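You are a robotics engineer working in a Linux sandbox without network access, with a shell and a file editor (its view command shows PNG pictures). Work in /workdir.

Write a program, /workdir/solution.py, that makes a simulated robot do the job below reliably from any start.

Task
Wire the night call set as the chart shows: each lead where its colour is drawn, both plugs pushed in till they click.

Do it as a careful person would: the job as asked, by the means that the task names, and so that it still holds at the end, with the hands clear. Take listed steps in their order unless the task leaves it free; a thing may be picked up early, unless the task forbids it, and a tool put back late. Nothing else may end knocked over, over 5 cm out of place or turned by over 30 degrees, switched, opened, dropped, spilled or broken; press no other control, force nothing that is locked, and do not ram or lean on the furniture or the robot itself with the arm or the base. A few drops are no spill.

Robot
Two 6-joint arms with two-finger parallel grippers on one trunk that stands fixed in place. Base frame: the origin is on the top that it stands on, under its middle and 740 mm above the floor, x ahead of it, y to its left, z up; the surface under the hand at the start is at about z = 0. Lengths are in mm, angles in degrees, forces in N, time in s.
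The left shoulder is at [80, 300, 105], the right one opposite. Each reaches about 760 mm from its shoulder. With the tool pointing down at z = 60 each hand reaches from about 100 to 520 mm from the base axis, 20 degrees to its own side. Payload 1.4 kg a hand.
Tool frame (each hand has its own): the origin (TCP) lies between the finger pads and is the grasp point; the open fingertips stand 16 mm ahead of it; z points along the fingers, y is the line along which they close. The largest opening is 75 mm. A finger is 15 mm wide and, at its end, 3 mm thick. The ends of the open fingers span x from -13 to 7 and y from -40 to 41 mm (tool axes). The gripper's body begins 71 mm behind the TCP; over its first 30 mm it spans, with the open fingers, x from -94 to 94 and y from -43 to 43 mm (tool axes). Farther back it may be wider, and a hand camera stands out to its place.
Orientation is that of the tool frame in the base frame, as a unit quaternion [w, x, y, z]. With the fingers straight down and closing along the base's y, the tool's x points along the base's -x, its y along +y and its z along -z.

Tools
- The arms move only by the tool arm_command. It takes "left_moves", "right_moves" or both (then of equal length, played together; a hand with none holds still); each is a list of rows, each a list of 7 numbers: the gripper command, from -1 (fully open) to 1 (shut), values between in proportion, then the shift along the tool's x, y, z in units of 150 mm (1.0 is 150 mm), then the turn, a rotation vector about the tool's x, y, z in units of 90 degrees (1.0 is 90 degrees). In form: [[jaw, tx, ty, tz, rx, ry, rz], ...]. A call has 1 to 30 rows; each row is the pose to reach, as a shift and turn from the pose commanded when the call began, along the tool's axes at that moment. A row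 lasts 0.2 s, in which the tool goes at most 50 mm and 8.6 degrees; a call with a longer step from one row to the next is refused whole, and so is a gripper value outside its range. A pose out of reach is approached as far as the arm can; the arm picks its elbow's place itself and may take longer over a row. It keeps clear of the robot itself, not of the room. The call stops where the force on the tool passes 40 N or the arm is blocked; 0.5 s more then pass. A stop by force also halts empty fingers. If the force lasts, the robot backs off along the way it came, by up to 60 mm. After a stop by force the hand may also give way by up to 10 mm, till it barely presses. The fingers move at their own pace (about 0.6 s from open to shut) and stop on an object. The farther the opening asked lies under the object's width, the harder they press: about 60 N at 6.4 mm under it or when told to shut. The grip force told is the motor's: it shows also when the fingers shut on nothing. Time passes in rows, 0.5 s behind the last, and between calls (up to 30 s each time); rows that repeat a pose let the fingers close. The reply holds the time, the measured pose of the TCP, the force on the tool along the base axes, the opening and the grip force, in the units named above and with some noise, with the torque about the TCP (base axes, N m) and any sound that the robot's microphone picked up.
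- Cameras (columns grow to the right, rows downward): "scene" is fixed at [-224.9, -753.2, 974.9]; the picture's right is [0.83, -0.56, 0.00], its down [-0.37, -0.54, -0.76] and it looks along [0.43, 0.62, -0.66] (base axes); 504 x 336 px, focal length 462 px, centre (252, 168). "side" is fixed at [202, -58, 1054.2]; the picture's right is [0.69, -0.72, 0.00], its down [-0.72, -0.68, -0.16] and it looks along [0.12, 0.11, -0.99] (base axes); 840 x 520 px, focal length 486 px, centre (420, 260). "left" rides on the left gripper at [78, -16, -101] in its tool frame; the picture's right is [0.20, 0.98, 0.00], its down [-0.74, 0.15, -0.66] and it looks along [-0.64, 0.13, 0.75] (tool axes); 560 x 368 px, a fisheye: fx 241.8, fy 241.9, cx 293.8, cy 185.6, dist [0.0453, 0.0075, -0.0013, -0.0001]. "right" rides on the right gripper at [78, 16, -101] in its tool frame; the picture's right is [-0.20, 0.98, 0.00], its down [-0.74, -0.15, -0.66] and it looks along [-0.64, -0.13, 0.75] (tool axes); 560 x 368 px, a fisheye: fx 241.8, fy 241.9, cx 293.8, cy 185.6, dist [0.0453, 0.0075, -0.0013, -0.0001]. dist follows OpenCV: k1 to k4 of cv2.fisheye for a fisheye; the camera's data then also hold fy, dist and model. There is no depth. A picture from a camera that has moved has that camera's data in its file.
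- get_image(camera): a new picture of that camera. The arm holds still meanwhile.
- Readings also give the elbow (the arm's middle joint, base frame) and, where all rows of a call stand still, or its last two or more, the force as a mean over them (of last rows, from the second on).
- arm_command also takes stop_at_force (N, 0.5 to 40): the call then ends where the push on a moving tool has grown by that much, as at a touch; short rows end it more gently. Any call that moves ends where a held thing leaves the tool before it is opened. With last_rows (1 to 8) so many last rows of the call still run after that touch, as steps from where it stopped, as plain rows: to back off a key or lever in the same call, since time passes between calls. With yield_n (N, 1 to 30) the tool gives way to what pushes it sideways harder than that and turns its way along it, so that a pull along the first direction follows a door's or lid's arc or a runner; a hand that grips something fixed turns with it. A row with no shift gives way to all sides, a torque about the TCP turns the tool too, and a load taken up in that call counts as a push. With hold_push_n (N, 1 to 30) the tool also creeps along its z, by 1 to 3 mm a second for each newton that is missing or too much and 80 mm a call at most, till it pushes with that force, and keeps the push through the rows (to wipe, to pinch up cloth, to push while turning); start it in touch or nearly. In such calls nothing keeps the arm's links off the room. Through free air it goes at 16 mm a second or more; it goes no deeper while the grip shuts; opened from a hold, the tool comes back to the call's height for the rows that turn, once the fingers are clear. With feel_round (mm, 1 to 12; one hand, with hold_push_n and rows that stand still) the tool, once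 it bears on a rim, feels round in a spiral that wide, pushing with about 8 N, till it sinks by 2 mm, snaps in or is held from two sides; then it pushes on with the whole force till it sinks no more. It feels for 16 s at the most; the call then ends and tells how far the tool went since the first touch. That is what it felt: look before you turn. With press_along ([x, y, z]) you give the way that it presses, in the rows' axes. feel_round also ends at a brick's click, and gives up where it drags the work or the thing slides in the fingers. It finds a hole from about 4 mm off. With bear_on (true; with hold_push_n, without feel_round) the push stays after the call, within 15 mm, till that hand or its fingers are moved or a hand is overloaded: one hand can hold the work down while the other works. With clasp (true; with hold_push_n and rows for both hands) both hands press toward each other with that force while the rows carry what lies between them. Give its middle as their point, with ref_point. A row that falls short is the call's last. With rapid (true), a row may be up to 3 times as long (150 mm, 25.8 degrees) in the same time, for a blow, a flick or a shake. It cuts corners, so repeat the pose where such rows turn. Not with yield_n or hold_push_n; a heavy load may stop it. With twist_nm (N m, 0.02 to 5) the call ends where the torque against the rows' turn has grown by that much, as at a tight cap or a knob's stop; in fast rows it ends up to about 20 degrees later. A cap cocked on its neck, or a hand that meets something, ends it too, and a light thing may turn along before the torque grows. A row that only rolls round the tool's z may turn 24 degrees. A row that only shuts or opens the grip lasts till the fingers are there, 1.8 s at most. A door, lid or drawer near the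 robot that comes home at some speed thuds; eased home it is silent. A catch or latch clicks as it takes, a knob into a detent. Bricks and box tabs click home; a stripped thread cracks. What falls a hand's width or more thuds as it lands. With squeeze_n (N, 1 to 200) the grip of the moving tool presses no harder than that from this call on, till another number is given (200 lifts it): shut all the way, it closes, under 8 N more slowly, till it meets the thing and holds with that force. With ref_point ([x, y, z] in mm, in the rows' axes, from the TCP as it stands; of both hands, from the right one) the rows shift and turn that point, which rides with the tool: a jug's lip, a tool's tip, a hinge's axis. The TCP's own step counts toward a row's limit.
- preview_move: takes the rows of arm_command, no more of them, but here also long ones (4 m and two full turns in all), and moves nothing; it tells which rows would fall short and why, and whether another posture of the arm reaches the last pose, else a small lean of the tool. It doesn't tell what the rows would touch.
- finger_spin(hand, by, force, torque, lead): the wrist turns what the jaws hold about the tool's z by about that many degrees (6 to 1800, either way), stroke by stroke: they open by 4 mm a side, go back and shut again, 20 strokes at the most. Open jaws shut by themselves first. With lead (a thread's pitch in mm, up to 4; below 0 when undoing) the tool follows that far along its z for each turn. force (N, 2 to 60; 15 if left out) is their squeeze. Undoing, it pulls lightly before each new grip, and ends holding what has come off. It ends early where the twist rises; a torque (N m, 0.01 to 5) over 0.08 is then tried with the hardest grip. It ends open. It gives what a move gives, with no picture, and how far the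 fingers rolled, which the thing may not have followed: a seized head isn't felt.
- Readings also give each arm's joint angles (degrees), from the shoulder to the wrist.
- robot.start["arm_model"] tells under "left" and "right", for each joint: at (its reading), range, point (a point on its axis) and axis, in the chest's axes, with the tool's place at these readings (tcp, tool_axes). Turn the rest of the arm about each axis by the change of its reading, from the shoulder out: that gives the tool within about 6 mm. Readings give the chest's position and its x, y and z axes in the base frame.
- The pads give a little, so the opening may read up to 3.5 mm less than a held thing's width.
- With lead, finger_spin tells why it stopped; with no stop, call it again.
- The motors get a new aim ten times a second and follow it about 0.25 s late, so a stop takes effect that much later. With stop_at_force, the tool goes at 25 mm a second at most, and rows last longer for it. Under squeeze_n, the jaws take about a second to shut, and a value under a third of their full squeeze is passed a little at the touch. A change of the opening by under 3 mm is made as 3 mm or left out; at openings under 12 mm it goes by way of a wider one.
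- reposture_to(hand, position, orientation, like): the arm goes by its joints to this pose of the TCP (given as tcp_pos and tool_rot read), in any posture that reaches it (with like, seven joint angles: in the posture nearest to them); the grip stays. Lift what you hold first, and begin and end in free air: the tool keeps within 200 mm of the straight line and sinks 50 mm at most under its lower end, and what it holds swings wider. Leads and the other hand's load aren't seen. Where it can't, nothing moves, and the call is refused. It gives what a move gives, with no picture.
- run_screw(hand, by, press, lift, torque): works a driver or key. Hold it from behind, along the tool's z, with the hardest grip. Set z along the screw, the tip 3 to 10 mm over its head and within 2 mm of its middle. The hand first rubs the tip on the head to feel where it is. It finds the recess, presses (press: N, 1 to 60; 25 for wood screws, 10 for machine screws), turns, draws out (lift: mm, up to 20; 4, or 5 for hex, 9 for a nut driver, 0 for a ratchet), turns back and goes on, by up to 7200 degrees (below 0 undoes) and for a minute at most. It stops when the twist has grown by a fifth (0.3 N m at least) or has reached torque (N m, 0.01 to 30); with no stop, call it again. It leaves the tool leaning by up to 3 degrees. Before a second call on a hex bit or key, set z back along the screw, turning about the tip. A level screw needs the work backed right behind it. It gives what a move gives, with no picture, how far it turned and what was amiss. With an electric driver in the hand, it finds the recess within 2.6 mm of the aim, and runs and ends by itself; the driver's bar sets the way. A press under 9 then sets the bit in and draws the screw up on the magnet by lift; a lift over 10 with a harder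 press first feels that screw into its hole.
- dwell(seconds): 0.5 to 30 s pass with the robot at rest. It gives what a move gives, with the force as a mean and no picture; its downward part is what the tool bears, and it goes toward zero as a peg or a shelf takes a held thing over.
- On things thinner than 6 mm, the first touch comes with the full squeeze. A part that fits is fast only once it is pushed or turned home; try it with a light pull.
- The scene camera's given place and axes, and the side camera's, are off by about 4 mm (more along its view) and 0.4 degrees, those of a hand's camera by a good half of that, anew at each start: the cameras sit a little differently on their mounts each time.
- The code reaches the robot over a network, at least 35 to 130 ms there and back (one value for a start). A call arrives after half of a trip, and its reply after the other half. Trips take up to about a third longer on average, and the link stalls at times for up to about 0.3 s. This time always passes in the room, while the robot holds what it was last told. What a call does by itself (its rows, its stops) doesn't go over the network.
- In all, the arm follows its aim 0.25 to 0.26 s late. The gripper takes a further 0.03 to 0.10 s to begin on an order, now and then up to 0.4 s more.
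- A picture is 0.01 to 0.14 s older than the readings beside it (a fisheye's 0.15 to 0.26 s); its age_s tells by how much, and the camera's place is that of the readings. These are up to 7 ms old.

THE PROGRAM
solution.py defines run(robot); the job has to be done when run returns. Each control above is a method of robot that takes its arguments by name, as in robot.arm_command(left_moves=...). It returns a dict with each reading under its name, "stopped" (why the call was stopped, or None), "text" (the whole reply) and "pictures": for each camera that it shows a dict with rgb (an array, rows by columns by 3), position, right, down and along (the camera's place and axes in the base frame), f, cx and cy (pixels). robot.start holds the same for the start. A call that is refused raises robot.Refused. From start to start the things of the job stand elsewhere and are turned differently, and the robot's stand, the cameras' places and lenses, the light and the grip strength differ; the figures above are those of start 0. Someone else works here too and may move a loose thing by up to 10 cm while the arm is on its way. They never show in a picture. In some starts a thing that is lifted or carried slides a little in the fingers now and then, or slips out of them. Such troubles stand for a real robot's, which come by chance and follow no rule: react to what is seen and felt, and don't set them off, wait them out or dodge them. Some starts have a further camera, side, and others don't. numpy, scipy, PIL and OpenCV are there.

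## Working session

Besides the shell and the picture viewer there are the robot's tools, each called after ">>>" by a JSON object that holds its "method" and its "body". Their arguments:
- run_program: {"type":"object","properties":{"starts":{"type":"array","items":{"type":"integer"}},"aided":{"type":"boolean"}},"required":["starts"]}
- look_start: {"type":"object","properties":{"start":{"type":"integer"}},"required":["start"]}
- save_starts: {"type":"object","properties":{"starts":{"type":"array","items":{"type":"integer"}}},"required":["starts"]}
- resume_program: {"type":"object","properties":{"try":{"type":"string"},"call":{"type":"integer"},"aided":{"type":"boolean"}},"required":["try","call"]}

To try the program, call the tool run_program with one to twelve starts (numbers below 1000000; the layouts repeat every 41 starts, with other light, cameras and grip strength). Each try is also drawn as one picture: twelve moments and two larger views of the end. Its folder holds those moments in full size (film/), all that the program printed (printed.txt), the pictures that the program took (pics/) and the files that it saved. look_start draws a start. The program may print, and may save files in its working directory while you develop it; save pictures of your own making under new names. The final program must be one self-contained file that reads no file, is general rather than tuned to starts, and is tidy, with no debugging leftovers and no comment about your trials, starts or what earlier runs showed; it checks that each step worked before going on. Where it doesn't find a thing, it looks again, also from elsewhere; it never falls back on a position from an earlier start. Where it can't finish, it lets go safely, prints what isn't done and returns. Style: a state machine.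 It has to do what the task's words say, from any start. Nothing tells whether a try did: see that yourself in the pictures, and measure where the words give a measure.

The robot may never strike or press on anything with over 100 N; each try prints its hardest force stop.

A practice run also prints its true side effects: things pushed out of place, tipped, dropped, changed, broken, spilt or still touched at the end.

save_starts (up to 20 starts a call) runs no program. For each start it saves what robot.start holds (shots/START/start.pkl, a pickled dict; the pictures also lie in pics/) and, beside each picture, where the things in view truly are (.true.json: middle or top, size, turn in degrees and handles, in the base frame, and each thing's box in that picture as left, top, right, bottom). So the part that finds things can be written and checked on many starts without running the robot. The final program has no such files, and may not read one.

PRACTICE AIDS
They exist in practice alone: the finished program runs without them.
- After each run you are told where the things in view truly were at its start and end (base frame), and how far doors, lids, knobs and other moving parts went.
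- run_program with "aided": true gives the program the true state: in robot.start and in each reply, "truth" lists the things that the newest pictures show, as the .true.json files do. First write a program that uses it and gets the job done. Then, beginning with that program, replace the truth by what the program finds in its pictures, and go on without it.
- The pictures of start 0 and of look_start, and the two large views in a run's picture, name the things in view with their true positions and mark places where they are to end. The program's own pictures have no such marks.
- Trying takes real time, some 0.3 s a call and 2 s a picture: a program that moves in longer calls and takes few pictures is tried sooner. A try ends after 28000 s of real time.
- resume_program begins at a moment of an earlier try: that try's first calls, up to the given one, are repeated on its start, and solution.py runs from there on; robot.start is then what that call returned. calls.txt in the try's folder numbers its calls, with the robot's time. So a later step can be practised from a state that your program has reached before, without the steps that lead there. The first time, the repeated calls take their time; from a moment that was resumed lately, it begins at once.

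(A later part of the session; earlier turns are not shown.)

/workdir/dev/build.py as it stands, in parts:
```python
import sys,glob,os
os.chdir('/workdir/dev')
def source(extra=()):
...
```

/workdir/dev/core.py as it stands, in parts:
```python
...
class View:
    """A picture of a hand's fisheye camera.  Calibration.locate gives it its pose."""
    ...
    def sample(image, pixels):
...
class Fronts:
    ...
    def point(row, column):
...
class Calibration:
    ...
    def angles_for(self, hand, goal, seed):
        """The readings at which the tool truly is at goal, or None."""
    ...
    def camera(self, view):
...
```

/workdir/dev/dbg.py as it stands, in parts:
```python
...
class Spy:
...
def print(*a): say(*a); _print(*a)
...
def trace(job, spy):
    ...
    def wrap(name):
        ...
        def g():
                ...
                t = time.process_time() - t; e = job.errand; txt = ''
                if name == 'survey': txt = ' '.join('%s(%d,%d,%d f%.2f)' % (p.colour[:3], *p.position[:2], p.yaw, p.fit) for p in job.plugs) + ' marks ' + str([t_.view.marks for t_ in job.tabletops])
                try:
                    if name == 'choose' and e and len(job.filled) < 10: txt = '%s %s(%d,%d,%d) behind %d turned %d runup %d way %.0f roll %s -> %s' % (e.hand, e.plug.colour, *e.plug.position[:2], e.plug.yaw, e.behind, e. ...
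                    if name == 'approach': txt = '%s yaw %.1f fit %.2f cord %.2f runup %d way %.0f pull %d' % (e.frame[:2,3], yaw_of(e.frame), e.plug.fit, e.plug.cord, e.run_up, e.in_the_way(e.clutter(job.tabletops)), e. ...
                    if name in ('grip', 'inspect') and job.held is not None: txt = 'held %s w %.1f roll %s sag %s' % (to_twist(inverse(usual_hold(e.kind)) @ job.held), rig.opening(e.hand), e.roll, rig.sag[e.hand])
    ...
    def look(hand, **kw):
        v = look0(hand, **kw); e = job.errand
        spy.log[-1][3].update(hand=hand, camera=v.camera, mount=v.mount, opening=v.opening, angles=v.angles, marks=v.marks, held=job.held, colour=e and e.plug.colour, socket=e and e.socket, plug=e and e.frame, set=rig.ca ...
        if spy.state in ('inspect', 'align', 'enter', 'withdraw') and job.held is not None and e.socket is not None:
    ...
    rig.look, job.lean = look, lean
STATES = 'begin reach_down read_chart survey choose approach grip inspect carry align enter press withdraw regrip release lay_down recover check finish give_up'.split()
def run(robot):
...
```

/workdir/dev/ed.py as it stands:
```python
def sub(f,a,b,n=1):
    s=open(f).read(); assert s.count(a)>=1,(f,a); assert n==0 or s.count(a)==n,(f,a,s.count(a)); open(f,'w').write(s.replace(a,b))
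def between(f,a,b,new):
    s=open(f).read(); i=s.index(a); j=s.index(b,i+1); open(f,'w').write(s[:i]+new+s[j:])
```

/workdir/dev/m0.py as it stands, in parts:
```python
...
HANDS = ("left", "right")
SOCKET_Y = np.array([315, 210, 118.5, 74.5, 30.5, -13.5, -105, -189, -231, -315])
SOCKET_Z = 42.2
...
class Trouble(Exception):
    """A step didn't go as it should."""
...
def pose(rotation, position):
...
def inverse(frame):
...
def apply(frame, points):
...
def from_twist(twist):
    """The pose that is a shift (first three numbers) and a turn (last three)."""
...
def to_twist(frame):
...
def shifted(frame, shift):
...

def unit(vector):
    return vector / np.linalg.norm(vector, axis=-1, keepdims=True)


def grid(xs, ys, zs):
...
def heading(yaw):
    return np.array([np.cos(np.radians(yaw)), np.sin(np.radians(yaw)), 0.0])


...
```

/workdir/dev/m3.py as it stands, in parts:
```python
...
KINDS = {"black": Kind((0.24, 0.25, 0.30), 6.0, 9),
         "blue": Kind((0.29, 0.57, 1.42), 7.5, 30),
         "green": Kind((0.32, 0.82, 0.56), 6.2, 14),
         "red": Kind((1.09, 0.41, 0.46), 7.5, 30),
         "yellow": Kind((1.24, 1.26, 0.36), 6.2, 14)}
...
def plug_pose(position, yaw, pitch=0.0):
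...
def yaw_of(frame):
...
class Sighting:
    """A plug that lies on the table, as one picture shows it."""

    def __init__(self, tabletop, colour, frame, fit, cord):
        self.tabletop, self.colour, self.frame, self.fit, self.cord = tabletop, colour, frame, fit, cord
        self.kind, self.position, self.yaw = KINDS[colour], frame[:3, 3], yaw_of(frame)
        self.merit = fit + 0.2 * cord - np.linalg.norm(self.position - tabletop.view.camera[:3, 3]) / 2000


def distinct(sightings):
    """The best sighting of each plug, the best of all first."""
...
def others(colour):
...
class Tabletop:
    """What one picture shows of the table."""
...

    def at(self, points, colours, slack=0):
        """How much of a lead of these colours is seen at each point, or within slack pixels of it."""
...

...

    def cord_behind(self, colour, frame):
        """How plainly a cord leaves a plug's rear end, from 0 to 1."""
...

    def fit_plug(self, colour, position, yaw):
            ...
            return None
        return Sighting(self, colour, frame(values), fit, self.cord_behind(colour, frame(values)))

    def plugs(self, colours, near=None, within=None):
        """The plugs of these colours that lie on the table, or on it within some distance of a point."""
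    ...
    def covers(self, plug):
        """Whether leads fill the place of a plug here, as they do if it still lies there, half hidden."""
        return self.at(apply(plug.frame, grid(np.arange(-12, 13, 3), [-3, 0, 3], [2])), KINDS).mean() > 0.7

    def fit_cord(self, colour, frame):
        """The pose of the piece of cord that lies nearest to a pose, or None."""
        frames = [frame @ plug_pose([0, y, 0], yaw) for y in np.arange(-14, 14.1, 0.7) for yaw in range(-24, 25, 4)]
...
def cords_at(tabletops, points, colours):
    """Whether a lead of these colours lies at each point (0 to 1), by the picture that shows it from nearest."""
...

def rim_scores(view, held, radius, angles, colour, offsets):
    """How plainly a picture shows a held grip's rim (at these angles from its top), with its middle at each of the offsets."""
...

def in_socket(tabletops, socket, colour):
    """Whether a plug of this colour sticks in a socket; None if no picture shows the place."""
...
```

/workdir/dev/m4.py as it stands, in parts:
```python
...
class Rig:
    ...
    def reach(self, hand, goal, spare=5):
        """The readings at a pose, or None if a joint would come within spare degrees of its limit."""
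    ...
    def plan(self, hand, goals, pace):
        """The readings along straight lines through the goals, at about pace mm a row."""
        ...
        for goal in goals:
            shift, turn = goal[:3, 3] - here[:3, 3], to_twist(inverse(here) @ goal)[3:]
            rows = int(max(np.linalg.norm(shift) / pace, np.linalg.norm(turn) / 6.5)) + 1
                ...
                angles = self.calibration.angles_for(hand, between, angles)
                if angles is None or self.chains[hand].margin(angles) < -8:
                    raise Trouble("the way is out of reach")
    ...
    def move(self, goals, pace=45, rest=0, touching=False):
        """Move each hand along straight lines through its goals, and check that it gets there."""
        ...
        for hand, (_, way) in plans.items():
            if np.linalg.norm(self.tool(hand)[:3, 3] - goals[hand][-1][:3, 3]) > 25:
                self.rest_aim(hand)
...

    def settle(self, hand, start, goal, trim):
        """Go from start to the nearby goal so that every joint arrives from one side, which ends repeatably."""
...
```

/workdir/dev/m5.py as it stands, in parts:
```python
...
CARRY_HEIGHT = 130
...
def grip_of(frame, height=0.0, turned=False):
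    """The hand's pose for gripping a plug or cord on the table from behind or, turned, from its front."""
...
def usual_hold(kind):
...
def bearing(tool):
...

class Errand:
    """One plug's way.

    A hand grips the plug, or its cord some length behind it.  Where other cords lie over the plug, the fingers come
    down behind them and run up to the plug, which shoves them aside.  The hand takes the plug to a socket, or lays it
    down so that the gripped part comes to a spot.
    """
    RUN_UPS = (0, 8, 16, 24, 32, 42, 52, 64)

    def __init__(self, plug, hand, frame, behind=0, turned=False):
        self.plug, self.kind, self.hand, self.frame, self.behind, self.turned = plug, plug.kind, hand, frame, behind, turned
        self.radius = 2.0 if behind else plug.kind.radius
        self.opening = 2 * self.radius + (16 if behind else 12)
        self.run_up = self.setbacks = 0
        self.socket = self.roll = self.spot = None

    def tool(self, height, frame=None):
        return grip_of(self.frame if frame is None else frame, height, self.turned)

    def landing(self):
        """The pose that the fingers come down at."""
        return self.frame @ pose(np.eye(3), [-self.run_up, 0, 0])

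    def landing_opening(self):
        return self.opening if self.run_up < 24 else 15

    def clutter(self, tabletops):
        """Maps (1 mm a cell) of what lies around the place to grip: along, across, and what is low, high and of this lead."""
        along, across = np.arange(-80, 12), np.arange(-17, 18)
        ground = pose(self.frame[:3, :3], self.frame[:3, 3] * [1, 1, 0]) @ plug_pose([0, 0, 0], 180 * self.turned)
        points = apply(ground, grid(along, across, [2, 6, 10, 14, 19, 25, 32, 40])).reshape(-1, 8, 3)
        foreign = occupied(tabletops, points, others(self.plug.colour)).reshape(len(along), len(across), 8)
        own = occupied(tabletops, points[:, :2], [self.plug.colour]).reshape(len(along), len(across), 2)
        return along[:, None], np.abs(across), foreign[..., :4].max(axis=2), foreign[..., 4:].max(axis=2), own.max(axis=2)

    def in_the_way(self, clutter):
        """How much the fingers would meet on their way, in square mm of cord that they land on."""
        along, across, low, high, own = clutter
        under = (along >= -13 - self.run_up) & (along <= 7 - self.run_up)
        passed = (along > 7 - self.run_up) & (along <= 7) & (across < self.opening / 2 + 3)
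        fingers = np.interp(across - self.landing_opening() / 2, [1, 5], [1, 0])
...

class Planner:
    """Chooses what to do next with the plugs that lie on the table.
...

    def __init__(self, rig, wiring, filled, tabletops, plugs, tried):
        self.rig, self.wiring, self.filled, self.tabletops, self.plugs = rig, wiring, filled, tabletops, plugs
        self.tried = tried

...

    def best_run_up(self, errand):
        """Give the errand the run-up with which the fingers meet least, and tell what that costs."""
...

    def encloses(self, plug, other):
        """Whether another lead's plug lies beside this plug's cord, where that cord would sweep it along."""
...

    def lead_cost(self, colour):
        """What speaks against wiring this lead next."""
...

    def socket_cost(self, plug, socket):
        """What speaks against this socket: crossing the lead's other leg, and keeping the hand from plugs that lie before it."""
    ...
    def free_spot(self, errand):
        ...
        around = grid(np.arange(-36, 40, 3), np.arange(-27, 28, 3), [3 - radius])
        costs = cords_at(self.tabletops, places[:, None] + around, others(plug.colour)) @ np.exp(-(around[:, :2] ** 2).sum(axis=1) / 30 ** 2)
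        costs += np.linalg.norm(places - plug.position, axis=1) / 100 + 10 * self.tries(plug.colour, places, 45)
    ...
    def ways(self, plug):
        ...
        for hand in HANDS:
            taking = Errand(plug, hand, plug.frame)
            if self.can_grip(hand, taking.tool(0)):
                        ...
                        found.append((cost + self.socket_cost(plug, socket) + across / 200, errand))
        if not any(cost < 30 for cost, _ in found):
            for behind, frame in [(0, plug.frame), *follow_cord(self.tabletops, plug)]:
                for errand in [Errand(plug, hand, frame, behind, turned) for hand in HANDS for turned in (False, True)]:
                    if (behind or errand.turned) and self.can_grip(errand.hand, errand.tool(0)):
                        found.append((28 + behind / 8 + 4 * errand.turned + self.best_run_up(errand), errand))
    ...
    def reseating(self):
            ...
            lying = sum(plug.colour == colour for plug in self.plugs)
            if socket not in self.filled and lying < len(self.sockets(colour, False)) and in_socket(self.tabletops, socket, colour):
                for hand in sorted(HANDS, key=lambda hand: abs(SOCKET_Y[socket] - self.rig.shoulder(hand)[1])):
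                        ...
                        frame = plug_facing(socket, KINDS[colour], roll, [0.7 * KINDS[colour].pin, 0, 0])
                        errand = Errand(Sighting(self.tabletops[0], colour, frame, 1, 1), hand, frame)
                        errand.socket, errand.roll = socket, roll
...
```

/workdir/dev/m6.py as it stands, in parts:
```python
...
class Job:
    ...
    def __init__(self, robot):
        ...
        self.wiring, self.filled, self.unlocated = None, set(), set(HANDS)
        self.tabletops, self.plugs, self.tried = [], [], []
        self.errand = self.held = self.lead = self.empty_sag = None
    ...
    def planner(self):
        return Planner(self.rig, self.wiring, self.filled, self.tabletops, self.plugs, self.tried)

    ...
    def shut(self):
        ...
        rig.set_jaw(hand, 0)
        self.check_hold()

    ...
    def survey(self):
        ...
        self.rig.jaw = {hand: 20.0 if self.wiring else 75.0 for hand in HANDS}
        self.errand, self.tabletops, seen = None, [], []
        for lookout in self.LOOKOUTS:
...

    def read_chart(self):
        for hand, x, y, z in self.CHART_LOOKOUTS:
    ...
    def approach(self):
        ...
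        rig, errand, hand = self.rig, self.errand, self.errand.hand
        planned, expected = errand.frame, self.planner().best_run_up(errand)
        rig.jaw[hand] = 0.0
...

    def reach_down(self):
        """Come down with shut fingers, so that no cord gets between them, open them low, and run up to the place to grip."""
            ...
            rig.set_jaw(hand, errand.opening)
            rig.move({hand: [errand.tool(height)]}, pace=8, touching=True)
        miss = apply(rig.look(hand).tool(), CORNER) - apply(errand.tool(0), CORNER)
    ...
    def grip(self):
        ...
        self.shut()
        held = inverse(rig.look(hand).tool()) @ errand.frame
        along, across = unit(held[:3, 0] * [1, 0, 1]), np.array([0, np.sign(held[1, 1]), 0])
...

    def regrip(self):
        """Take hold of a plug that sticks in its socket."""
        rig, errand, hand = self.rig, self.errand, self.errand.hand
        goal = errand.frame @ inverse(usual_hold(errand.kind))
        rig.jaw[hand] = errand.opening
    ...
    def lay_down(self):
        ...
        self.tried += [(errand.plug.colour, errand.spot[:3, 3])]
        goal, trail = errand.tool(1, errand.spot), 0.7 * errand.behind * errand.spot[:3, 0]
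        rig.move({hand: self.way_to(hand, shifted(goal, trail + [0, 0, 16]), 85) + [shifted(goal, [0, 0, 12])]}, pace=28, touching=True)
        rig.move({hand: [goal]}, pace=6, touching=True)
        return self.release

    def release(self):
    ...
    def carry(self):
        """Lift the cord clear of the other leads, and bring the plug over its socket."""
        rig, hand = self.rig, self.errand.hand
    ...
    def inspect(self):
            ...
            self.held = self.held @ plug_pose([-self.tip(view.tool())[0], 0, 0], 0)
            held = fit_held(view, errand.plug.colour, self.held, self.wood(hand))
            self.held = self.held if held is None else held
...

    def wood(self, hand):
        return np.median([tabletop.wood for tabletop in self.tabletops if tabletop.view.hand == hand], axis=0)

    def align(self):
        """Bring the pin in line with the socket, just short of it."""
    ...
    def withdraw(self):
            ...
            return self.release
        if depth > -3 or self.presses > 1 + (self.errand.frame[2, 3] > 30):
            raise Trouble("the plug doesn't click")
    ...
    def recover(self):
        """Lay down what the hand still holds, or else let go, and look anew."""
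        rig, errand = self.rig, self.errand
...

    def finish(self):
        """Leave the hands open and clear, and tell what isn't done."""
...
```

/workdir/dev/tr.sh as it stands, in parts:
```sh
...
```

```bash
cd /workdir/dev; cat > /tmp/e1.py <<'EOF'
import sys; sys.path.insert(0,'/workdir/dev')
from ed import *
sub('m0.py','''    return np.array([np.cos(np.radians(yaw)), np.sin(np.radians(yaw)), 0.0])''','''    return np.stack([np.cos(np.radians(yaw)), np.sin(np.radians(yaw)), 0.0 * yaw], axis=-1)''')
sub('m0.py','''def unit(vector):''','''def between(first, last, share):
    turn = to_twist(inverse(first) @ last)[3:]
    return shifted(first @ from_twist(np.r_[0, 0, 0, turn * share]), (last - first)[:3, 3] * share)


def distance_of(first, last):
    return np.linalg.norm((last - first)[:3, 3])


def unit(vector):''')
# Tabletop
between('m3.py','    def at(self, points, colours, slack=0):','    def cord_behind(','''    def see(self, points, slack=0):
        """How far off each point is seen (infinitely if it is hidden), and how much of each colour shows within slack pixels."""
        view, shape = self.view, points.shape[:-1]
        pixels = view.pixels(points.reshape(-1, shape[-1], 3))
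        visible = view.sample(view.free, pixels).reshape(shape) > 0.9
        amounts = {colour: view.sample(cv2.dilate(share * view.free, np.ones((2 * slack + 1,) * 2)), pixels).reshape(shape)
                   for colour, share in self.shares.items()}
        return np.where(visible, np.linalg.norm(points - view.camera[:3, 3], axis=-1), np.inf), amounts

    def at(self, points, colours):
        """How much of a lead of these colours shows at each point."""
        return self.view.sample(self.share(colours) * self.view.free, self.view.pixels(points))

''')
sub('m3.py','''grid(np.arange(-12, 13, 3), [-3, 0, 3], [2])), KINDS)''','''grid(np.arange(-12, 13, 3), [-3, 0, 3], [2]))[None], KINDS)''')
between('m3.py','''
    def fit_cord(''','def rim_scores(','''

class Scene:
    """What several pictures show of the table, with a plan of its leads (1 mm a cell) from the nearest picture of each place."""
    GROUND = grid(np.arange(-420, 0), np.arange(-480, 480), [2.5]).reshape(420, 960, 3)

    def __init__(self):
        self.tabletops = []
        self.nearest = np.full(self.GROUND.shape[:2], np.inf)
        self.plan = {colour: np.full(self.nearest.shape, 0.1, np.float32) for colour in KINDS}

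    def add(self, tabletop):
        self.tabletops.append(tabletop)
        distances, amounts = tabletop.see(self.GROUND)
        for colour, amount in amounts.items():
            self.plan[colour] = np.where(distances < self.nearest, np.clip(2.5 * amount - 0.75, 0, 1), self.plan[colour])
        self.nearest = np.minimum(self.nearest, distances)

    def wood(self, hand):
        return np.median([tabletop.wood for tabletop in self.tabletops if tabletop.view.hand == hand], axis=0)

    def read(self, plan, points):
        return View.sample(plan, (points - self.GROUND[0, 0])[..., 1::-1].reshape(len(points), -1, 2)).reshape(points.shape[:-1])

    def cords(self, points, colours):
        """Whether a lead of these colours shows uppermost at each point of the table (0 to 1)."""
        return np.max([self.read(self.plan[colour], points) for colour in colours], axis=0)

    def occupied(self, points):
        """For each colour, whether its lead is at each point in space (0 to 1): all near pictures have to agree."""
        distances, amounts = zip(*(tabletop.see(points, slack=1) for tabletop in self.tabletops))
        near = np.array(distances) <= np.clip(np.sort(distances, axis=0)[:2][-1], 400, 520)
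        return {colour: np.clip(3 * np.where(near, [seen[colour] for seen in amounts], 1).min(axis=0) - 1, 0, 1) * near.any(axis=0)
                for colour in KINDS}

    def trace(self, plug, places):
        """The points at evenly spaced places along a plug and its cord: the smoothest way on its colour or under other leads."""
        foreign = np.max([self.plan[colour] for colour in others(plug.colour)], axis=0)
        likely = cv2.GaussianBlur(np.maximum(self.plan[plug.colour], 0.4 * foreign), (0, 0), 1.0)
        paths = apply(plug.frame, grid(-places[places <= 24], [0], [0]))[None]
        yaws, scores, stride = np.array([plug.yaw]), np.zeros(1), (places[1] - places[0]) * np.arange(1, 5)[:, None] / 4
        while paths.shape[1] < len(places):
            parents, turns, _ = grid(np.arange(len(yaws)), np.arange(-32, 33, 4), [0]).astype(int).T
            yaws = yaws[parents] + turns
            steps = paths[parents, -1:] - heading(yaws)[:, None] * stride
            scores = scores[parents] + self.read(likely, steps).mean(axis=1) - (turns / 50) ** 2
            order = np.argsort(-scores)
            _, first = np.unique(np.c_[steps[order, -1] // 1.5, yaws[order] // 8], axis=0, return_index=True)
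            kept = order[np.sort(first)[:200]]
            paths, yaws, scores = np.concatenate([paths[parents], steps[:, -1:]], axis=1)[kept], yaws[kept], scores[kept]
        return paths[0]

    def in_socket(self, socket, colour):
        """Whether a plug of this colour sticks in a socket; None if no picture shows the place."""
        points, misses = grid(np.arange(-29, -18), [SOCKET_Y[socket]], [SOCKET_Z + 2])[None], []
        for tabletop in self.tabletops:
            if tabletop.see(points)[0].max() < 480:
                seen = np.median(View.sample(tabletop.view.rgb, tabletop.view.pixels(points))[0], axis=0)
                miss = np.log((seen + 1) / tabletop.wood / KINDS[colour].tint)
                misses.append(np.linalg.norm(miss - 0.5 * miss.mean()))
        return bool(min(misses) < 0.45) if misses else None


class Course:
    """How a plug's cord runs, and maps of what lies around it: of other leads, low and high, and of its own.

    A place is given by how far it lies behind the plug's middle, along the cord, and how far beside that.
    """
    KNOTS, BEHIND, BESIDE = np.arange(-56, 201, 8), np.arange(-46, 191, 2), np.arange(-17, 18)

    def __init__(self, scene, plug):
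        self.points = scene.trace(plug, self.KNOTS)
        section = grid([0], self.BESIDE, [2, 6, 10, 14, 19, 25, 32, 40]).reshape(-1, 8, 3)
        points = np.array([apply(self.frame(behind, 0), section) for behind in self.BEHIND])
        occupied, line = scene.occupied(points), points[:, self.BESIDE == 0, 0][:, 0]
        foreign = np.max([occupied[colour] for colour in others(plug.colour)], axis=0)
        self.low, self.high = foreign[..., :4].max(axis=2), foreign[..., 4:].max(axis=2)
        self.own = occupied[plug.colour][..., :2].max(axis=2)
        self.shown = self.BEHIND[scene.cords(line, [plug.colour]) > 0.5]
        self.under = {}
        for colour in others(plug.colour):
            crossed = occupied[colour][:, np.abs(self.BESIDE) < 3].max(axis=(1, 2)) > 0.6
            hidden = np.convolve(scene.cords(line, [colour]) > 0.5, np.ones(31), "same") > 0
            self.under[colour] = self.BEHIND[crossed & hidden & (self.BEHIND < self.shown.max(initial=24))]

    def frame(self, behind, height=2.0):
        """The pose at a place of the cord, with x toward the plug."""
        ahead, here, back = np.transpose([np.interp(np.add(behind, [-8, 0, 8]), self.KNOTS, part) for part in self.points.T[:2]])
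        return plug_pose([*here, height], np.degrees(np.arctan2(*(ahead - back)[::-1])))


''')
between('m3.py','def in_socket(tabletops','# ----','')
sub('m3.py','''        self.merit = fit''','''        self.course = None
        self.merit = fit''')
sub('m3.py','''def __init__(self, tabletop, colour, frame, fit, cord):
        self.tabletop, self.colour, self.frame, self.fit, self.cord = tabletop, colour, frame, fit, cord''','''def __init__(self, colour, frame, fit=1.0, merit=1.0):
        self.colour, self.frame, self.fit, self.merit = colour, frame, fit, merit''')
sub('m3.py','''        self.merit = fit + 0.2 * cord - np.linalg.norm(self.position - tabletop.view.camera[:3, 3]) / 2000
''','')
sub('m3.py','''        return Sighting(self, colour, frame(values), fit, self.cord_behind(colour, frame(values)))''','''        return Sighting(colour, frame(values), fit, fit + 0.2 * self.cord_behind(colour, frame(values)) - distance / 2000)''')
# Rig
between('m4.py','''            shift, turn = goal[:3, 3] - here[:3, 3]''','''                if angles is None or self.chains''','''            rows = int(max(distance_of(here, goal) / pace, np.linalg.norm(to_twist(inverse(here) @ goal)[3:]) / 6.5)) + 1
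            shares = np.arange(1, rows + 1) / rows
            for share in np.r_[shares[:-1], 1 - 0.3 / rows, 1] if goal is goals[-1] else shares:
                angles = self.calibration.angles_for(hand, between(here, goal, share), angles)
''')
sub('m4.py','''np.linalg.norm(self.tool(hand)[:3, 3] - goals[hand][-1][:3, 3]) > 25''','''distance_of(self.tool(hand), goals[hand][-1]) > 25''')
sub('m4.py','''    def settle(self''','''    def haul(self, hand, goals, pace=30):
        """Move in short stretches, so that a cord that snags is noticed before it pulls hard."""
        for first, last in zip([self.tool(hand)] + goals, goals):
            for share in np.linspace(0, 1, 1 + int(np.ceil((distance_of(first, last) - 1) / 90)))[1:]:
                self.move({hand: [between(first, last, share)]}, pace, touching=last[2, 3] < 50)

    def settle(self''')
# planning
between('m5.py','class Errand:','class Planner:','''class Errand:
    """One plug's way.

    A hand grips the plug, or its cord some length behind it.  Where other leads lie over them, the fingers come down
    behind those and run up along the cord, which shoves them ahead, and the plug is drawn out from under them.  The
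    hand takes the plug to a socket, or lays it down so that the gripped part comes to a spot.
    """

    def __init__(self, plug, hand, behind=0, turned=False):
        self.plug, self.kind, self.hand, self.behind, self.turned = plug, plug.kind, hand, behind, turned
        self.radius = 2.0 if behind else plug.kind.radius
        self.opening = 2 * self.radius + (16 if behind else 12)
        self.run_up = self.setbacks = 0
        self.socket = self.roll = self.spot = self.origin = None
        self.roundabout = False

    def frame(self, back=0):
        """The pose of the part to grip, or of the cord some length back from it."""
        return self.plug.course.frame(self.behind + back) if self.behind + back else self.plug.frame

    def landing(self):
        """The pose that the fingers come down at."""
        return self.frame(self.run_up)

    def landing_opening(self):
        return self.opening if self.run_up < 24 else 15

    def tool(self, height, frame=None):
        return grip_of(self.frame() if frame is None else frame, height, self.turned)

    def in_the_way(self):
        """How much the fingers would meet on their way, in square mm of cord that they land on."""
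        course, beside = self.plug.course, np.abs(Course.BESIDE)
        back = (Course.BEHIND[:, None] - self.behind) * (-1 if self.turned else 1)
        under = (back >= self.run_up - 7) & (back <= self.run_up + 13)
        passed = (back >= -7) & (back < self.run_up - 7) & (beside < self.opening / 2 + 3)
        fingers = under * np.interp(beside - self.landing_opening() / 2, [1, 5], [1, 0])
        stray = course.own * (beside > np.where(Course.BEHIND[:, None] < 20, self.kind.radius + 4, 7))
        return 2 * float((fingers * np.maximum(course.low, 0.3 * course.high * (beside < 5))
                          + 0.03 * passed * course.low + 0.5 * (fingers + passed) * stray).sum())

    def pull(self):
        """How far the plug has to be drawn back to come out from under other leads."""
        course = self.plug.course
        crossed = Course.BEHIND[np.maximum(course.low, course.high)[:, np.abs(Course.BESIDE) < 5].max(axis=1) > 0.6]
        crossed = crossed[(crossed > -self.kind.tip - 2) & (crossed < self.behind + self.run_up + 12)]
        return 0 if self.turned or len(crossed) < 2 else crossed.max() + self.kind.tip + 10


''')
sub('m5.py','''def __init__(self, rig, wiring, filled, tabletops, plugs, tried):
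        self.rig, self.wiring, self.filled, self.tabletops, self.plugs = rig, wiring, filled, tabletops, plugs
        self.tried = tried''','''def __init__(self, rig, wiring, filled, scene, plugs, tried):
        self.rig, self.wiring, self.filled, self.scene, self.plugs, self.tried = rig, wiring, filled, scene, plugs, tried''')
between('m5.py','    def best_run_up(','    def encloses(','''    def in_loop(self, colour, position):
        """Whether a place lies between a wired lead and the units."""
        ys = SOCKET_Y[self.sockets(colour, True)]
        return (len(ys) == 2 and ys.min() - 40 < position[1] < ys.max() + 40
                and self.scene.cords(position - grid(np.arange(-15, 200), [0], [0]), [colour]).max() > 0.5)

    def threading(self, errand):
        """What speaks against lifting a lead that runs under others behind the fingers, which threads it through them."""
        cost, landing = 0, errand.behind + errand.run_up
        for colour, places in errand.plug.course.under.items():
            nearest = places[places > landing - 2].min(initial=1000) - landing
            if nearest < 250 and self.in_loop(colour, errand.landing()[:3, 3]):
                return 50
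            cost = max(cost, np.interp(nearest, [80, 150], [25 if self.sockets(colour, False) else 10, 0]))
        return cost

    def best_run_up(self, errand):
        """Give the errand the run-up that does least harm, and tell what that costs."""
        costs = {}
        for errand.run_up in [0] if errand.behind or errand.turned else range(0, 129, 8):
            cost = (errand.in_the_way() + self.threading(errand) + errand.run_up / 10
                    + 20 * self.tries(errand.plug.colour, errand.landing()[:3, 3], 12))
            if not costs or cost < min(costs.values()) and self.can_grip(errand.hand, errand.tool(0, errand.landing()), 4):
                costs[errand.run_up] = cost
        errand.run_up = min(costs, key=costs.get)
        return costs[errand.run_up] + 5 * self.tries(errand.plug.colour, errand.frame()[:3, 3], 40)

''')
between('m5.py','    def lead_cost(','    def socket_cost(','''    def leading(self, plug):
        """Whether a plug lies nearer to its sockets than the lead's other one."""
        middle = SOCKET_Y[self.sockets(plug.colour, False)].mean()
        return plug is min((other for other in self.plugs if other.colour == plug.colour),
                           key=lambda other: abs(other.position[1] - middle))

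    def lead_cost(self, colour):
        """What speaks against wiring this lead next: the plugs that it would sweep along, or that its loop would close in."""
        if self.sockets(colour, True):
            return -25
        ys, cost = SOCKET_Y[self.sockets(colour, False)], 0
        half = np.ptp(ys) / 2
        for other in [plug for plug in self.plugs if plug.colour != colour]:
            x, y, _ = other.position
            inside = x + np.sqrt(205 ** 2 - half ** 2) * (1 - ((y - ys.mean()) / (half + 25)) ** 2)
            cost += np.interp(inside, [-20, 80], [0, 4]) * (1 + self.leading(other))
            cost += 8 * any(plug.colour == colour and self.encloses(plug, other) for plug in self.plugs)
        return cost

''')
sub('m5.py','cords_at(self.tabletops, places[:, None] + around, others(plug.colour))','self.scene.cords(places[:, None] + around, others(plug.colour))')
sub('m5.py','taking = Errand(plug, hand, plug.frame)','''taking = Errand(plug, hand)
            taking.roundabout = any(other is not plug and other.colour == plug.colour and self.threading(Errand(other, hand)) == 50
                                    for other in self.plugs)''')
between('m5.py','''        if not any(cost < 30''','''                    if (behind or errand.turned)''','''        if not any(cost < 30 for cost, _ in found):
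            for behind in [0, *np.intersect1d(plug.course.shown, np.arange(34, 150, 8))]:
                for errand in [Errand(plug, hand, behind, turned) for hand in HANDS for turned in (False, True)]:
''')
sub('m5.py','in_socket(self.tabletops, socket, colour)','self.scene.in_socket(socket, colour)')
sub('m5.py','Errand(Sighting(self.tabletops[0], colour, frame, 1, 1), hand, frame)','Errand(Sighting(colour, frame), hand)')
# job
sub('m6.py','self.tabletops, self.plugs, self.tried = [], [], []','self.scene, self.plugs, self.tried = Scene(), [], []')
sub('m6.py','self.filled, self.tabletops, self.plugs, self.tried)','self.filled, self.scene, self.plugs, self.tried)')
between('m6.py','        self.errand, self.tabletops, seen = None','    def read_chart(','''        self.errand, self.scene, seen = None, Scene(), []
        for lookout in self.LOOKOUTS:
            for tabletop in self.look_over(*lookout):
                self.scene.add(tabletop)
                seen = distinct(seen + tabletop.plugs(filter(self.missing, KINDS)))
            self.filled = {socket for socket in self.filled if self.scene.in_socket(socket, self.wiring[socket]) is not False}
            self.plugs = [plug for colour in KINDS for plug in [plug for plug in seen if plug.colour == colour][:self.missing(colour)]]
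            unseen = len(SOCKET_Y) - len(self.filled) - sum(plug.fit > 0.75 for plug in self.plugs)
            if len(self.scene.tabletops) >= 7 and not unseen:
                break
        if not self.scene.tabletops:
            raise Trouble("the set isn't seen")
        for plug in self.plugs:
            plug.course = Course(self.scene, plug)
        return self.choose if self.wiring else self.read_chart

''')
between('m6.py','        planned, expected = errand.frame','    def reach_down(','''        planned, expected = errand.frame(), self.planner().best_run_up(errand)
        rig.jaw[hand] = 0.0
        self.go_alone(hand, errand.tool(60, planned @ plug_pose([-min(errand.run_up, 25), 0, 0], 0)))
        tabletop = Tabletop(rig.look(hand))
        self.scene.add(tabletop)
        seen = sorted(tabletop.plugs([errand.plug.colour], errand.plug.position, 45),
                      key=lambda plug: distance_of(plug.frame, errand.plug.frame))
        if seen:
            self.plugs[self.plugs.index(errand.plug)] = errand.plug = seen[0]
        errand.plug.course = Course(self.scene, errand.plug)
        if not (errand.behind in errand.plug.course.shown if errand.behind else seen or tabletop.covers(errand.plug)):
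            raise Trouble("the %s lead isn't where it was" % errand.plug.colour)
        moved = to_twist(inverse(planned) @ errand.frame())
        if np.linalg.norm(moved[:3]) > 15 or abs(moved[5]) > 25 or self.planner().best_run_up(errand) > expected + 15:
            return self.choose
        return self.reach_down if self.planner().can_grip(hand, errand.tool(0), 3) else self.choose

''')
sub('m6.py','''            rig.move({hand: [errand.tool(height)]}, pace=8, touching=True)''','''            way = [errand.tool(height, errand.frame(back)) for back in range(errand.run_up - 8, -1, -8)]
            rig.move({hand: way}, pace=9, touching=True)''')
between('m6.py','        held = inverse(rig.look(hand).tool()) @ errand.frame','    def regrip(','''        held = inverse(rig.look(hand).tool()) @ errand.frame()
        along, across = unit(held[:3, 0] * [1, 0, 1]), np.array([0, np.sign(held[1, 1]), 0])
        self.held = pose(np.stack([along, across, np.cross(along, across)], axis=1), held[:3, 3] * [1, 0, 1])
        errand.origin = errand.frame()
        return self.draw_out

    def draw_out(self):
        """Draw the plug back from under other leads, as far as it takes or the arm can."""
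        rig, errand, hand = self.rig, self.errand, self.errand.hand
        tool, back = shifted(rig.tool(hand), [0, 0, 4]), unit((errand.frame(errand.run_up + 8) - errand.frame())[:3, 3] * [1, 1, 0])
        for pull in np.arange(errand.pull(), 0, -8):
            if self.planner().can_grip(hand, shifted(tool, pull * back), 2):
                errand.origin = shifted(errand.origin, pull * back)
                rig.haul(hand, [tool, shifted(tool, pull * back)], pace=15)
                break
        return self.lay_down if errand.socket is None else self.carry

''')
sub('m6.py','goal = errand.frame @ inverse(usual_hold(errand.kind))','goal = errand.frame() @ inverse(usual_hold(errand.kind))')
between('m6.py','''        goal, trail = errand.tool(1, errand.spot)''','''        return self.release''','''        goal, trail = errand.tool(1, errand.spot), 0.7 * errand.behind * errand.spot[:3, 0]
        errand.spot = errand.origin
        rig.haul(hand, self.way_to(hand, shifted(goal, trail + [0, 0, 16]), 85) + [shifted(goal, [0, 0, 12])])
        rig.move({hand: [goal]}, pace=6, touching=True)
''')
between('m6.py','''        """Lift the cord clear of the other leads''','''        self.check_hold()''','''        """Lift the plug and bring it over its socket, by a roundabout way if its other end has to come out from under a loop."""
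        rig, errand, hand = self.rig, self.errand, self.errand.hand
        way = self.way_to(hand, raised(self.beside_socket(-22), 100), CARRY_HEIGHT)
        corners = [shifted(way[-2], [-back, 0, 0]) for back in (160, 130, 100)] if errand.roundabout else []
        way[-2:-2] = [corner for corner in corners if rig.reach(hand, corner) is not None][:1]
        errand.spot = errand.origin
        rig.haul(hand, way)
        errand.spot = None
''')
sub('m6.py','self.wood(hand)','self.scene.wood(hand)')
between('m6.py','    def wood(self, hand):','    def align(','')
sub('m6.py','self.presses > 1 + (self.errand.frame[2, 3] > 30)','self.presses > 1 + (self.errand.origin is None)')
between('m6.py','''        """Lay down what the hand still holds''','''    def finish(''','''        """Lay down what the hand still holds, where it came from if its cord has snagged; then let go and look anew."""
        rig, errand = self.rig, self.errand
        if errand is None:
            return self.survey if self.troubles < self.MOST_TROUBLES else self.finish
        self.tried.append((errand.plug.colour, errand.landing()[:3, 3]))
        errand.setbacks += 1
        tool = rig.tool(errand.hand)
        if self.held is None or errand.setbacks > 3 or apply(tool, self.tip_in_hand())[0] > 3 and tool[2, 3] < 65:
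            return self.release
        if errand.spot is None:
            errand.spot = self.planner().free_spot(errand)
        if errand.spot is None or errand.setbacks == 3:
            errand.spot = plug_pose([min(tool[0, 3], -90), tool[1, 3], 0], bearing(tool) + 180 * errand.turned)
        rig.move({errand.hand: [shifted(tool, [-12, 0, 0])]}, pace=10, touching=True)
        return self.lay_down

''')
sub('dbg.py','job.tabletops])','job.scene.tabletops])')
sub('dbg.py','e.in_the_way(e.clutter(job.tabletops)), e.roll,','e.in_the_way(), str(e.roll) + " thread %.0f round %d" % (job.planner().threading(e), e.roundabout),')
sub('dbg.py',"""'%s yaw %.1f fit %.2f cord %.2f runup %d way %.0f pull %d' % (e.frame[:2,3], yaw_of(e.frame), e.plug.fit, e.plug.cord, e.run_up, e.in_the_way(e.clutter(job.tabletops)), e.pull(job.tabletops))""","""'%s yaw %.1f fit %.2f runup %d way %.0f thread %.0f pull %d under %s' % (e.frame()[:2,3], yaw_of(e.frame()), e.plug.fit, e.run_up, e.in_the_way(), job.planner().threading(e), e.pull(), {c: (int(u.min()), int(u.max())) for c, u in e.plug.course.under.items() if len(u)})""")
sub('dbg.py','plug=e and e.frame,','plug=e and e.frame(),')
sub('dbg.py',"'begin reach_down","'begin draw_out reach_down")
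sub('tr.sh','(carry|','(draw_out|carry|')
EOF
python3 /tmp/e1.py && cat > t29.py <<'EOF'
import sys,time
from off import *
from tl import surveys, mosaic
WIRING=('black','blue','blue','black','green','red','red','green','yellow','yellow')
def job_at(L,n,V):
    class R: start=L['log'][0][2]
    job=Job(R); snap=L['snaps'][n]
    job.rig.calibration.__dict__.update(snap['cal'])
    for name,kw,r,m in L['log']:
        if m.get('n',0)>n and 'set' in m and m['marks']: job.rig.calibration.state[:6]=to_twist(m['set']); break
    job.filled=set(snap['filled']); job.wiring=WIRING
    for v in V:
        if v.marks: job.scene.add(Tabletop(v))
    seen=distinct([p for t in job.scene.tabletops for p in t.plugs(filter(job.missing,KINDS))])
    job.plugs=[p for c in KINDS for p in [p for p in seen if p.colour==c][:job.missing(c)]]
    for p in job.plugs: p.course=Course(job.scene,p)
    return job
def desc(e): return '%s %s(%d,%d,%d) behind %d turned %d runup %d way %.0f round %d roll %s -> %s' % (e.hand, e.plug.colour, *e.plug.position[:2], e.plug.yaw, e.behind, e.turned, e.run_up, e.in_the_way(), e.roundabout, e.roll, e.socket if e.spot is None else (e.spot[:2,3], round(yaw_of(e.spot))))
def draw(job,V,e,s=1.0):
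    im=mosaic(V,s,x1=-330); px=lambda p:(int((400-p[1])*s),int((20-p[0])*s))
    for p in job.plugs:
        for q in p.course.points[7:]: cv2.circle(im,px(q),1,(255,255,255),-1)
        for c,u in p.course.under.items():
            for b in u: cv2.circle(im,px(p.course.frame(b)[:3,3]),2,(255,0,255),-1)
    if e:
        cv2.circle(im,px(e.landing()[:3,3]),8,(255,255,0),1); cv2.circle(im,px(e.frame()[:3,3]),10,(255,255,255),1)
    return im
if __name__=='__main__':
    L=load(sys.argv[1]); S=surveys(L); ims=[]; verbose='-v' in sys.argv; sel=[a for a in sys.argv[2:] if a!='-v']
    for n,V in S.items():
        if not V or (sel and str(n) not in sel): continue
        t=time.process_time(); job=job_at(L,n,V)
        if len(job.filled)==10: continue
        t1=time.process_time(); P=job.planner()
        e=P.reseating(); print('#',n,sorted(job.filled),' '.join('%s(%d,%d,%d)' % (p.colour[:3], *p.position[:2], p.yaw) for p in job.plugs), 'RESEAT' if e else '')
        e=P.choose(); print('    %.1f+%.1fs'%(t1-t,time.process_time()-t1), e and desc(e), e and ('thread %.0f pull %d'%(P.threading(e),e.pull())))
        ims.append(text(draw(job,V,e),'#%d'%n))
        if verbose:
            for c,e in sorted((w for p in job.plugs for w in P.ways(p)),key=lambda w:w[0])[:25]: print('      %.1f'%c,desc(e),'thread %.0f lead %.0f'%(P.threading(e),P.lead_cost(e.plug.colour)))
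    sheet(ims,2)
EOF
python3 t29.py 017_start16 2 82 118 155 192 229 270 312
```

```text
# 2 [] bla(-61,-110,23) bla(-88,-48,23) blu(-197,-100,20) blu(-169,-157,18) gre(-69,216,15) gre(-50,150,16) red(-152,147,25) red(-122,85,26) yel(-146,-217,-24) yel(-175,-279,-20) 
    3.7+0.4s right yellow(-175,-279,-20) behind 0 turned 0 runup 0 way 0 round 0 roll 38 -> 9 thread 1 pull 0
# 82 [8, 9] bla(-88,-48,24) bla(-60,-110,24) blu(-196,-100,20) blu(-169,-158,21) gre(-69,216,15) gre(-51,150,16) red(-151,147,25) red(-121,85,25) 
    3.6+0.2s right red(-121,85,25) behind 0 turned 0 runup 0 way 0 round 0 roll 38 -> 6 thread 0 pull 0
# 118 [6, 8, 9] bla(-88,-48,24) bla(-60,-112,23) blu(-196,-100,20) blu(-170,-158,21) gre(-69,216,15) gre(-50,150,19) red(-157,150,65) 
    3.0+0.2s right red(-157,150,65) behind 0 turned 0 runup 72 way 8 round 0 roll 38 -> 5 thread 0 pull 109
# 155 [5, 6, 8, 9] bla(-88,-49,24) bla(-62,-112,22) blu(-196,-101,20) blu(-169,-158,21) gre(-101,169,56) gre(-50,130,60) 
    2.9+0.2s left green(-50,130,60) behind 0 turned 0 runup 0 way 0 round 0 roll -38 -> 7 thread 0 pull 0
# 192 [5, 6, 7, 8, 9] bla(-90,-47,26) bla(-61,-112,23) blu(-199,-101,20) blu(-169,-158,21) gre(-101,122,73) 
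    2.7+0.3s right green(-101,122,73) behind 0 turned 0 runup 0 way 0 round 0 roll 30 -> 4 thread 0 pull 0
# 229 [4, 5, 6, 7, 8, 9] bla(-90,-47,29) bla(-62,-112,23) blu(-198,-101,20) blu(-169,-158,21) 
    2.3+0.3s right blue(-169,-158,21) behind 0 turned 0 runup 72 way 7 round 0 roll 38 -> 2 thread 0 pull 111
# 270 [2, 4, 5, 6, 7, 8, 9] bla(-103,-126,-77) bla(-74,-50,-24) blu(-201,-82,-110) 
    1.0+0.2s left blue(-201,-82,-110) behind 0 turned 0 runup 48 way 9 round 0 roll -38 -> 1 thread 0 pull 81
# 312 [1, 2, 4, 5, 6, 7, 8, 9] bla(-157,-10,-91) bla(-115,-102,-104) 
    0.7+0.1s left black(-157,-10,-91) behind 0 turned 0 runup 16 way 0 round 0 roll -38 -> 0 thread 0 pull 42
```

View /tmp/a.png

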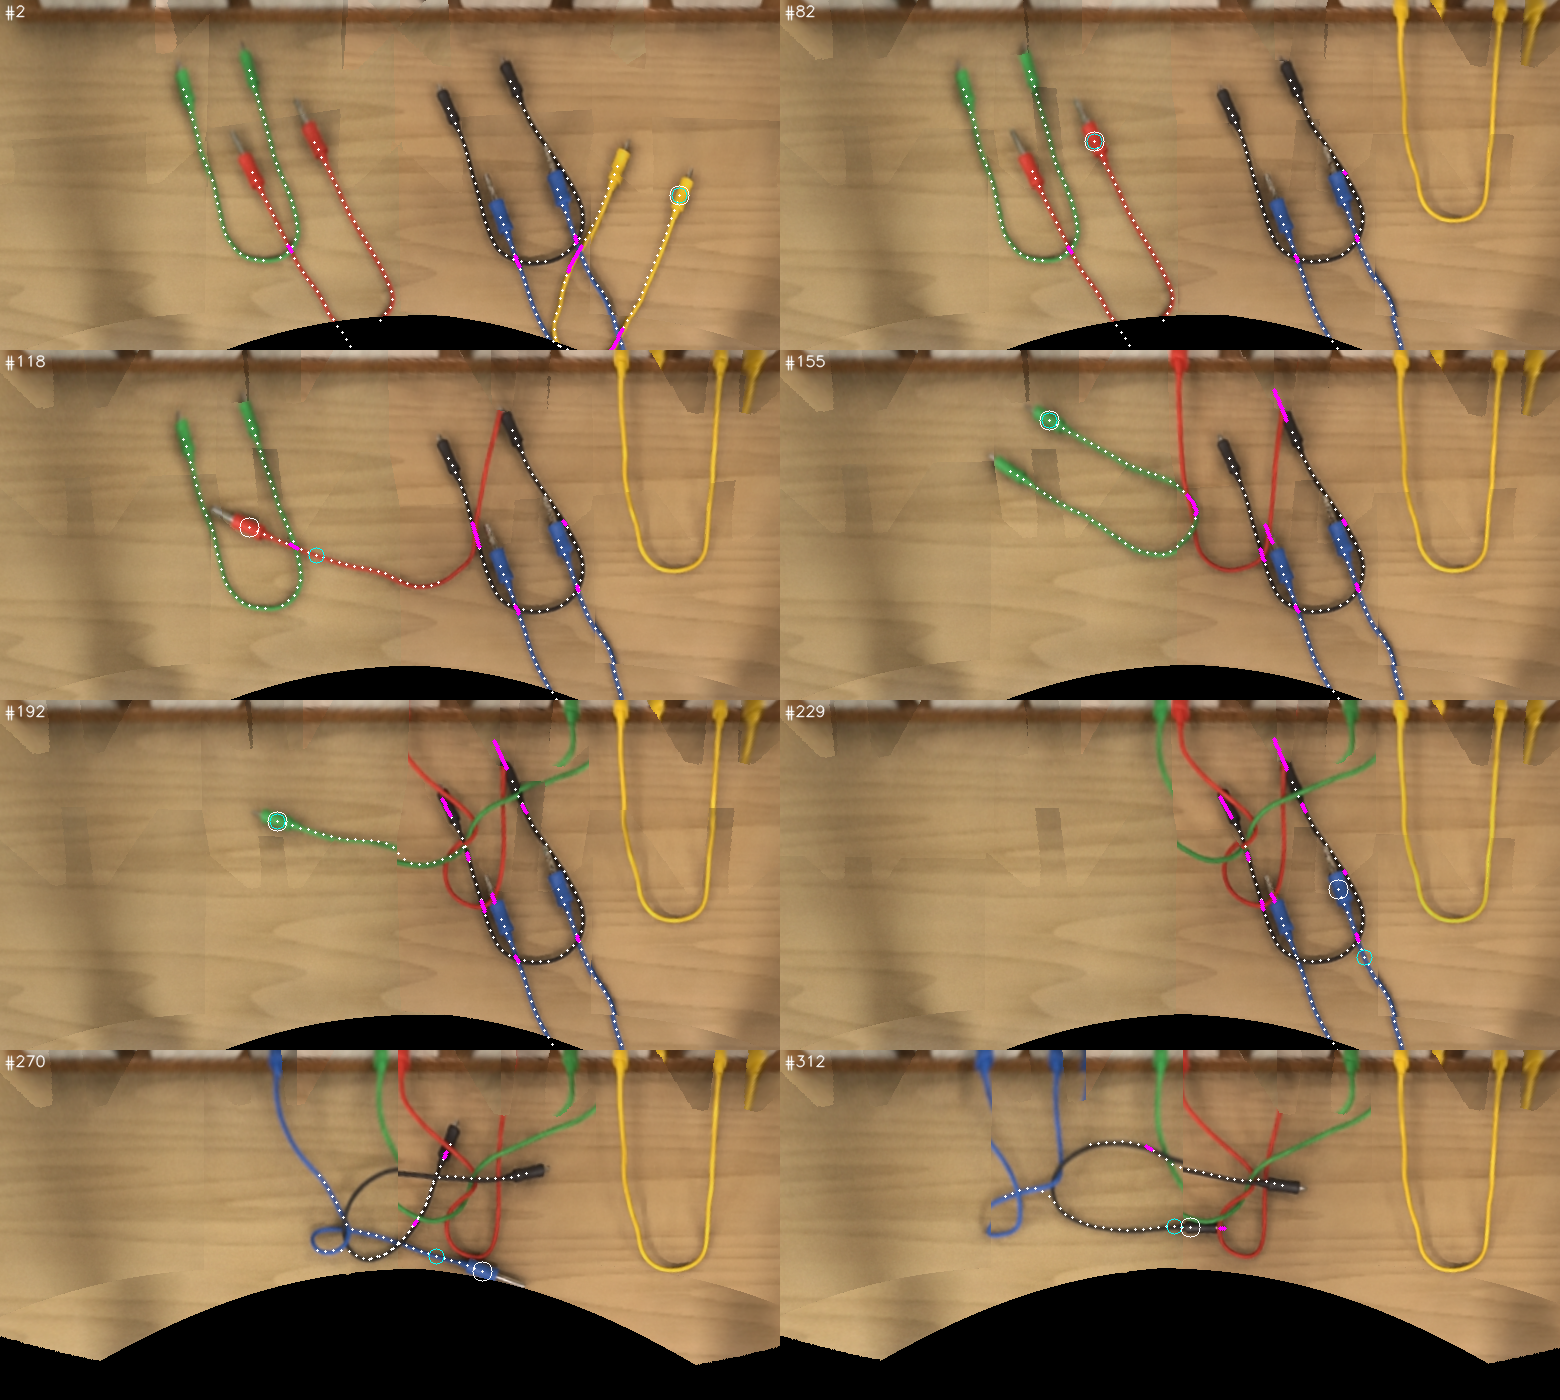

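```bash
cd /workdir/dev; python3 - <<'EOF'
from ed import *
sub('m3.py','[2, 6, 10, 14, 19, 25, 32, 40]).reshape(-1, 8, 3)','self.HEIGHTS).reshape(len(self.BESIDE), -1, 3)')
sub('m3.py','''np.arange(-46, 191, 2), np.arange(-17, 18)
''','''np.arange(-46, 191, 2), np.arange(-17, 18)
    HEIGHTS = [2, 6, 10, 14, 19, 25, 31, 37, 43, 49, 55, 62]
''')
EOF
python3 t29.py 017_start17 2 109 203 240 280 313; cp /tmp/a.png /tmp/b.png;  python3 t29.py 017_start10 64 134 202 233 264 289
```

```text
# 2 [] bla(-52,-127,5) bla(-63,-59,3) blu(-171,-92,-13) blu(-191,-162,-16) gre(-74,199,-15) gre(-57,264,-15) red(-128,144,10) red(-116,77,10) yel(-117,-289,-30) yel(-84,-230,-30) 
    2.5+0.2s right yellow(-117,-289,-30) behind 0 turned 0 runup 0 way 0 round 0 roll 38 -> 9 thread 0 pull 0
# 109 [1, 2, 9] bla(-61,-58,-13) bla(-57,-120,-16) gre(-57,264,-15) gre(-75,198,-15) red(-128,144,10) red(-116,77,10) yel(-72,-226,9) 
    1.9+0.2s right yellow(-72,-226,9) behind 0 turned 0 runup 0 way 0 round 0 roll 38 -> 8 thread 0 pull 0
# 203 [0, 1, 2, 3, 8, 9] gre(-57,264,-15) gre(-75,199,-15) red(-113,79,10) red(-128,144,10) 
    1.3+0.1s right red(-113,79,10) behind 0 turned 0 runup 0 way 0 round 1 roll 38 -> 6 thread 0 pull 27
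# 240 [0, 1, 2, 3, 6, 8, 9] gre(-57,264,-15) gre(-75,199,-14) red(-126,127,63) 
    1.1+0.1s right red(-126,127,63) behind 0 turned 0 runup 24 way 0 round 0 roll 38 -> 5 thread 0 pull 67
# 280 [0, 1, 2, 3, 5, 6, 8, 9] gre(-75,199,-15) gre(-57,264,-15) 
    0.8+0.0s left green(-57,264,-15) behind 0 turned 0 runup 64 way 0 round 1 roll -30 -> 4 thread 0 pull 91
# 313 [0, 1, 2, 3, 4, 5, 6, 8, 9] gre(-44,156,-6) 
    0.8+0.0s left green(-44,156,-6) behind 0 turned 0 runup 16 way 1 round 0 roll -38 -> 7 thread 0 pull 0
# 64 [8, 9] bla(-78,10,12) bla(-64,-55,11) blu(-187,-140,0) blu(-170,-66,4) gre(-103,261,-2) gre(-106,194,-2) red(-106,77,0) red(-107,145,0) 
    2.2+0.2s left red(-106,77,0) behind 0 turned 0 runup 0 way 0 round 0 roll -38 -> 6 thread 0 pull 0
# 134 [5, 6, 8, 9] bla(-64,-55,11) bla(-78,10,12) blu(-187,-140,0) blu(-170,-66,5) gre(-103,262,-2) gre(-106,194,-2) 
    1.8+0.2s left green(-106,194,-2) behind 0 turned 0 runup 0 way 0 round 0 roll -38 -> 7 thread 0 pull 0
# 202 [1, 2, 5, 6, 8, 9] bla(-64,-55,11) bla(-78,10,10) gre(-103,261,-2) gre(-101,198,-13) 
    1.3+0.1s left green(-101,198,-13) behind 0 turned 0 runup 0 way 0 round 0 roll -38 -> 7 thread 0 pull 27
# 233 [0, 1, 2, 5, 6, 8, 9] bla(-93,57,-62) gre(-103,261,-2) gre(-97,203,-13) 
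    1.1+0.0s left black(-93,57,-62) behind 0 turned 0 runup 0 way 1 round 0 roll -30 -> 3 thread 2 pull 0
# 264 [0, 1, 2, 3, 5, 6, 8, 9] gre(-103,262,-2) gre(-97,203,-7) 
    0.8+0.2s left green(-103,262,-2) behind 0 turned 0 runup 40 way 4 round 1 roll -30 -> 4 thread 0 pull 59
# 289 [0, 1, 2, 3, 5, 6, 8, 9] gre(-119,257,-7) gre(-126,238,11) 
    0.8+0.2s left green(-126,238,11) behind 0 turned 0 runup 8 way 19 round 0 roll -38 -> 7 thread 0 pull 0
```

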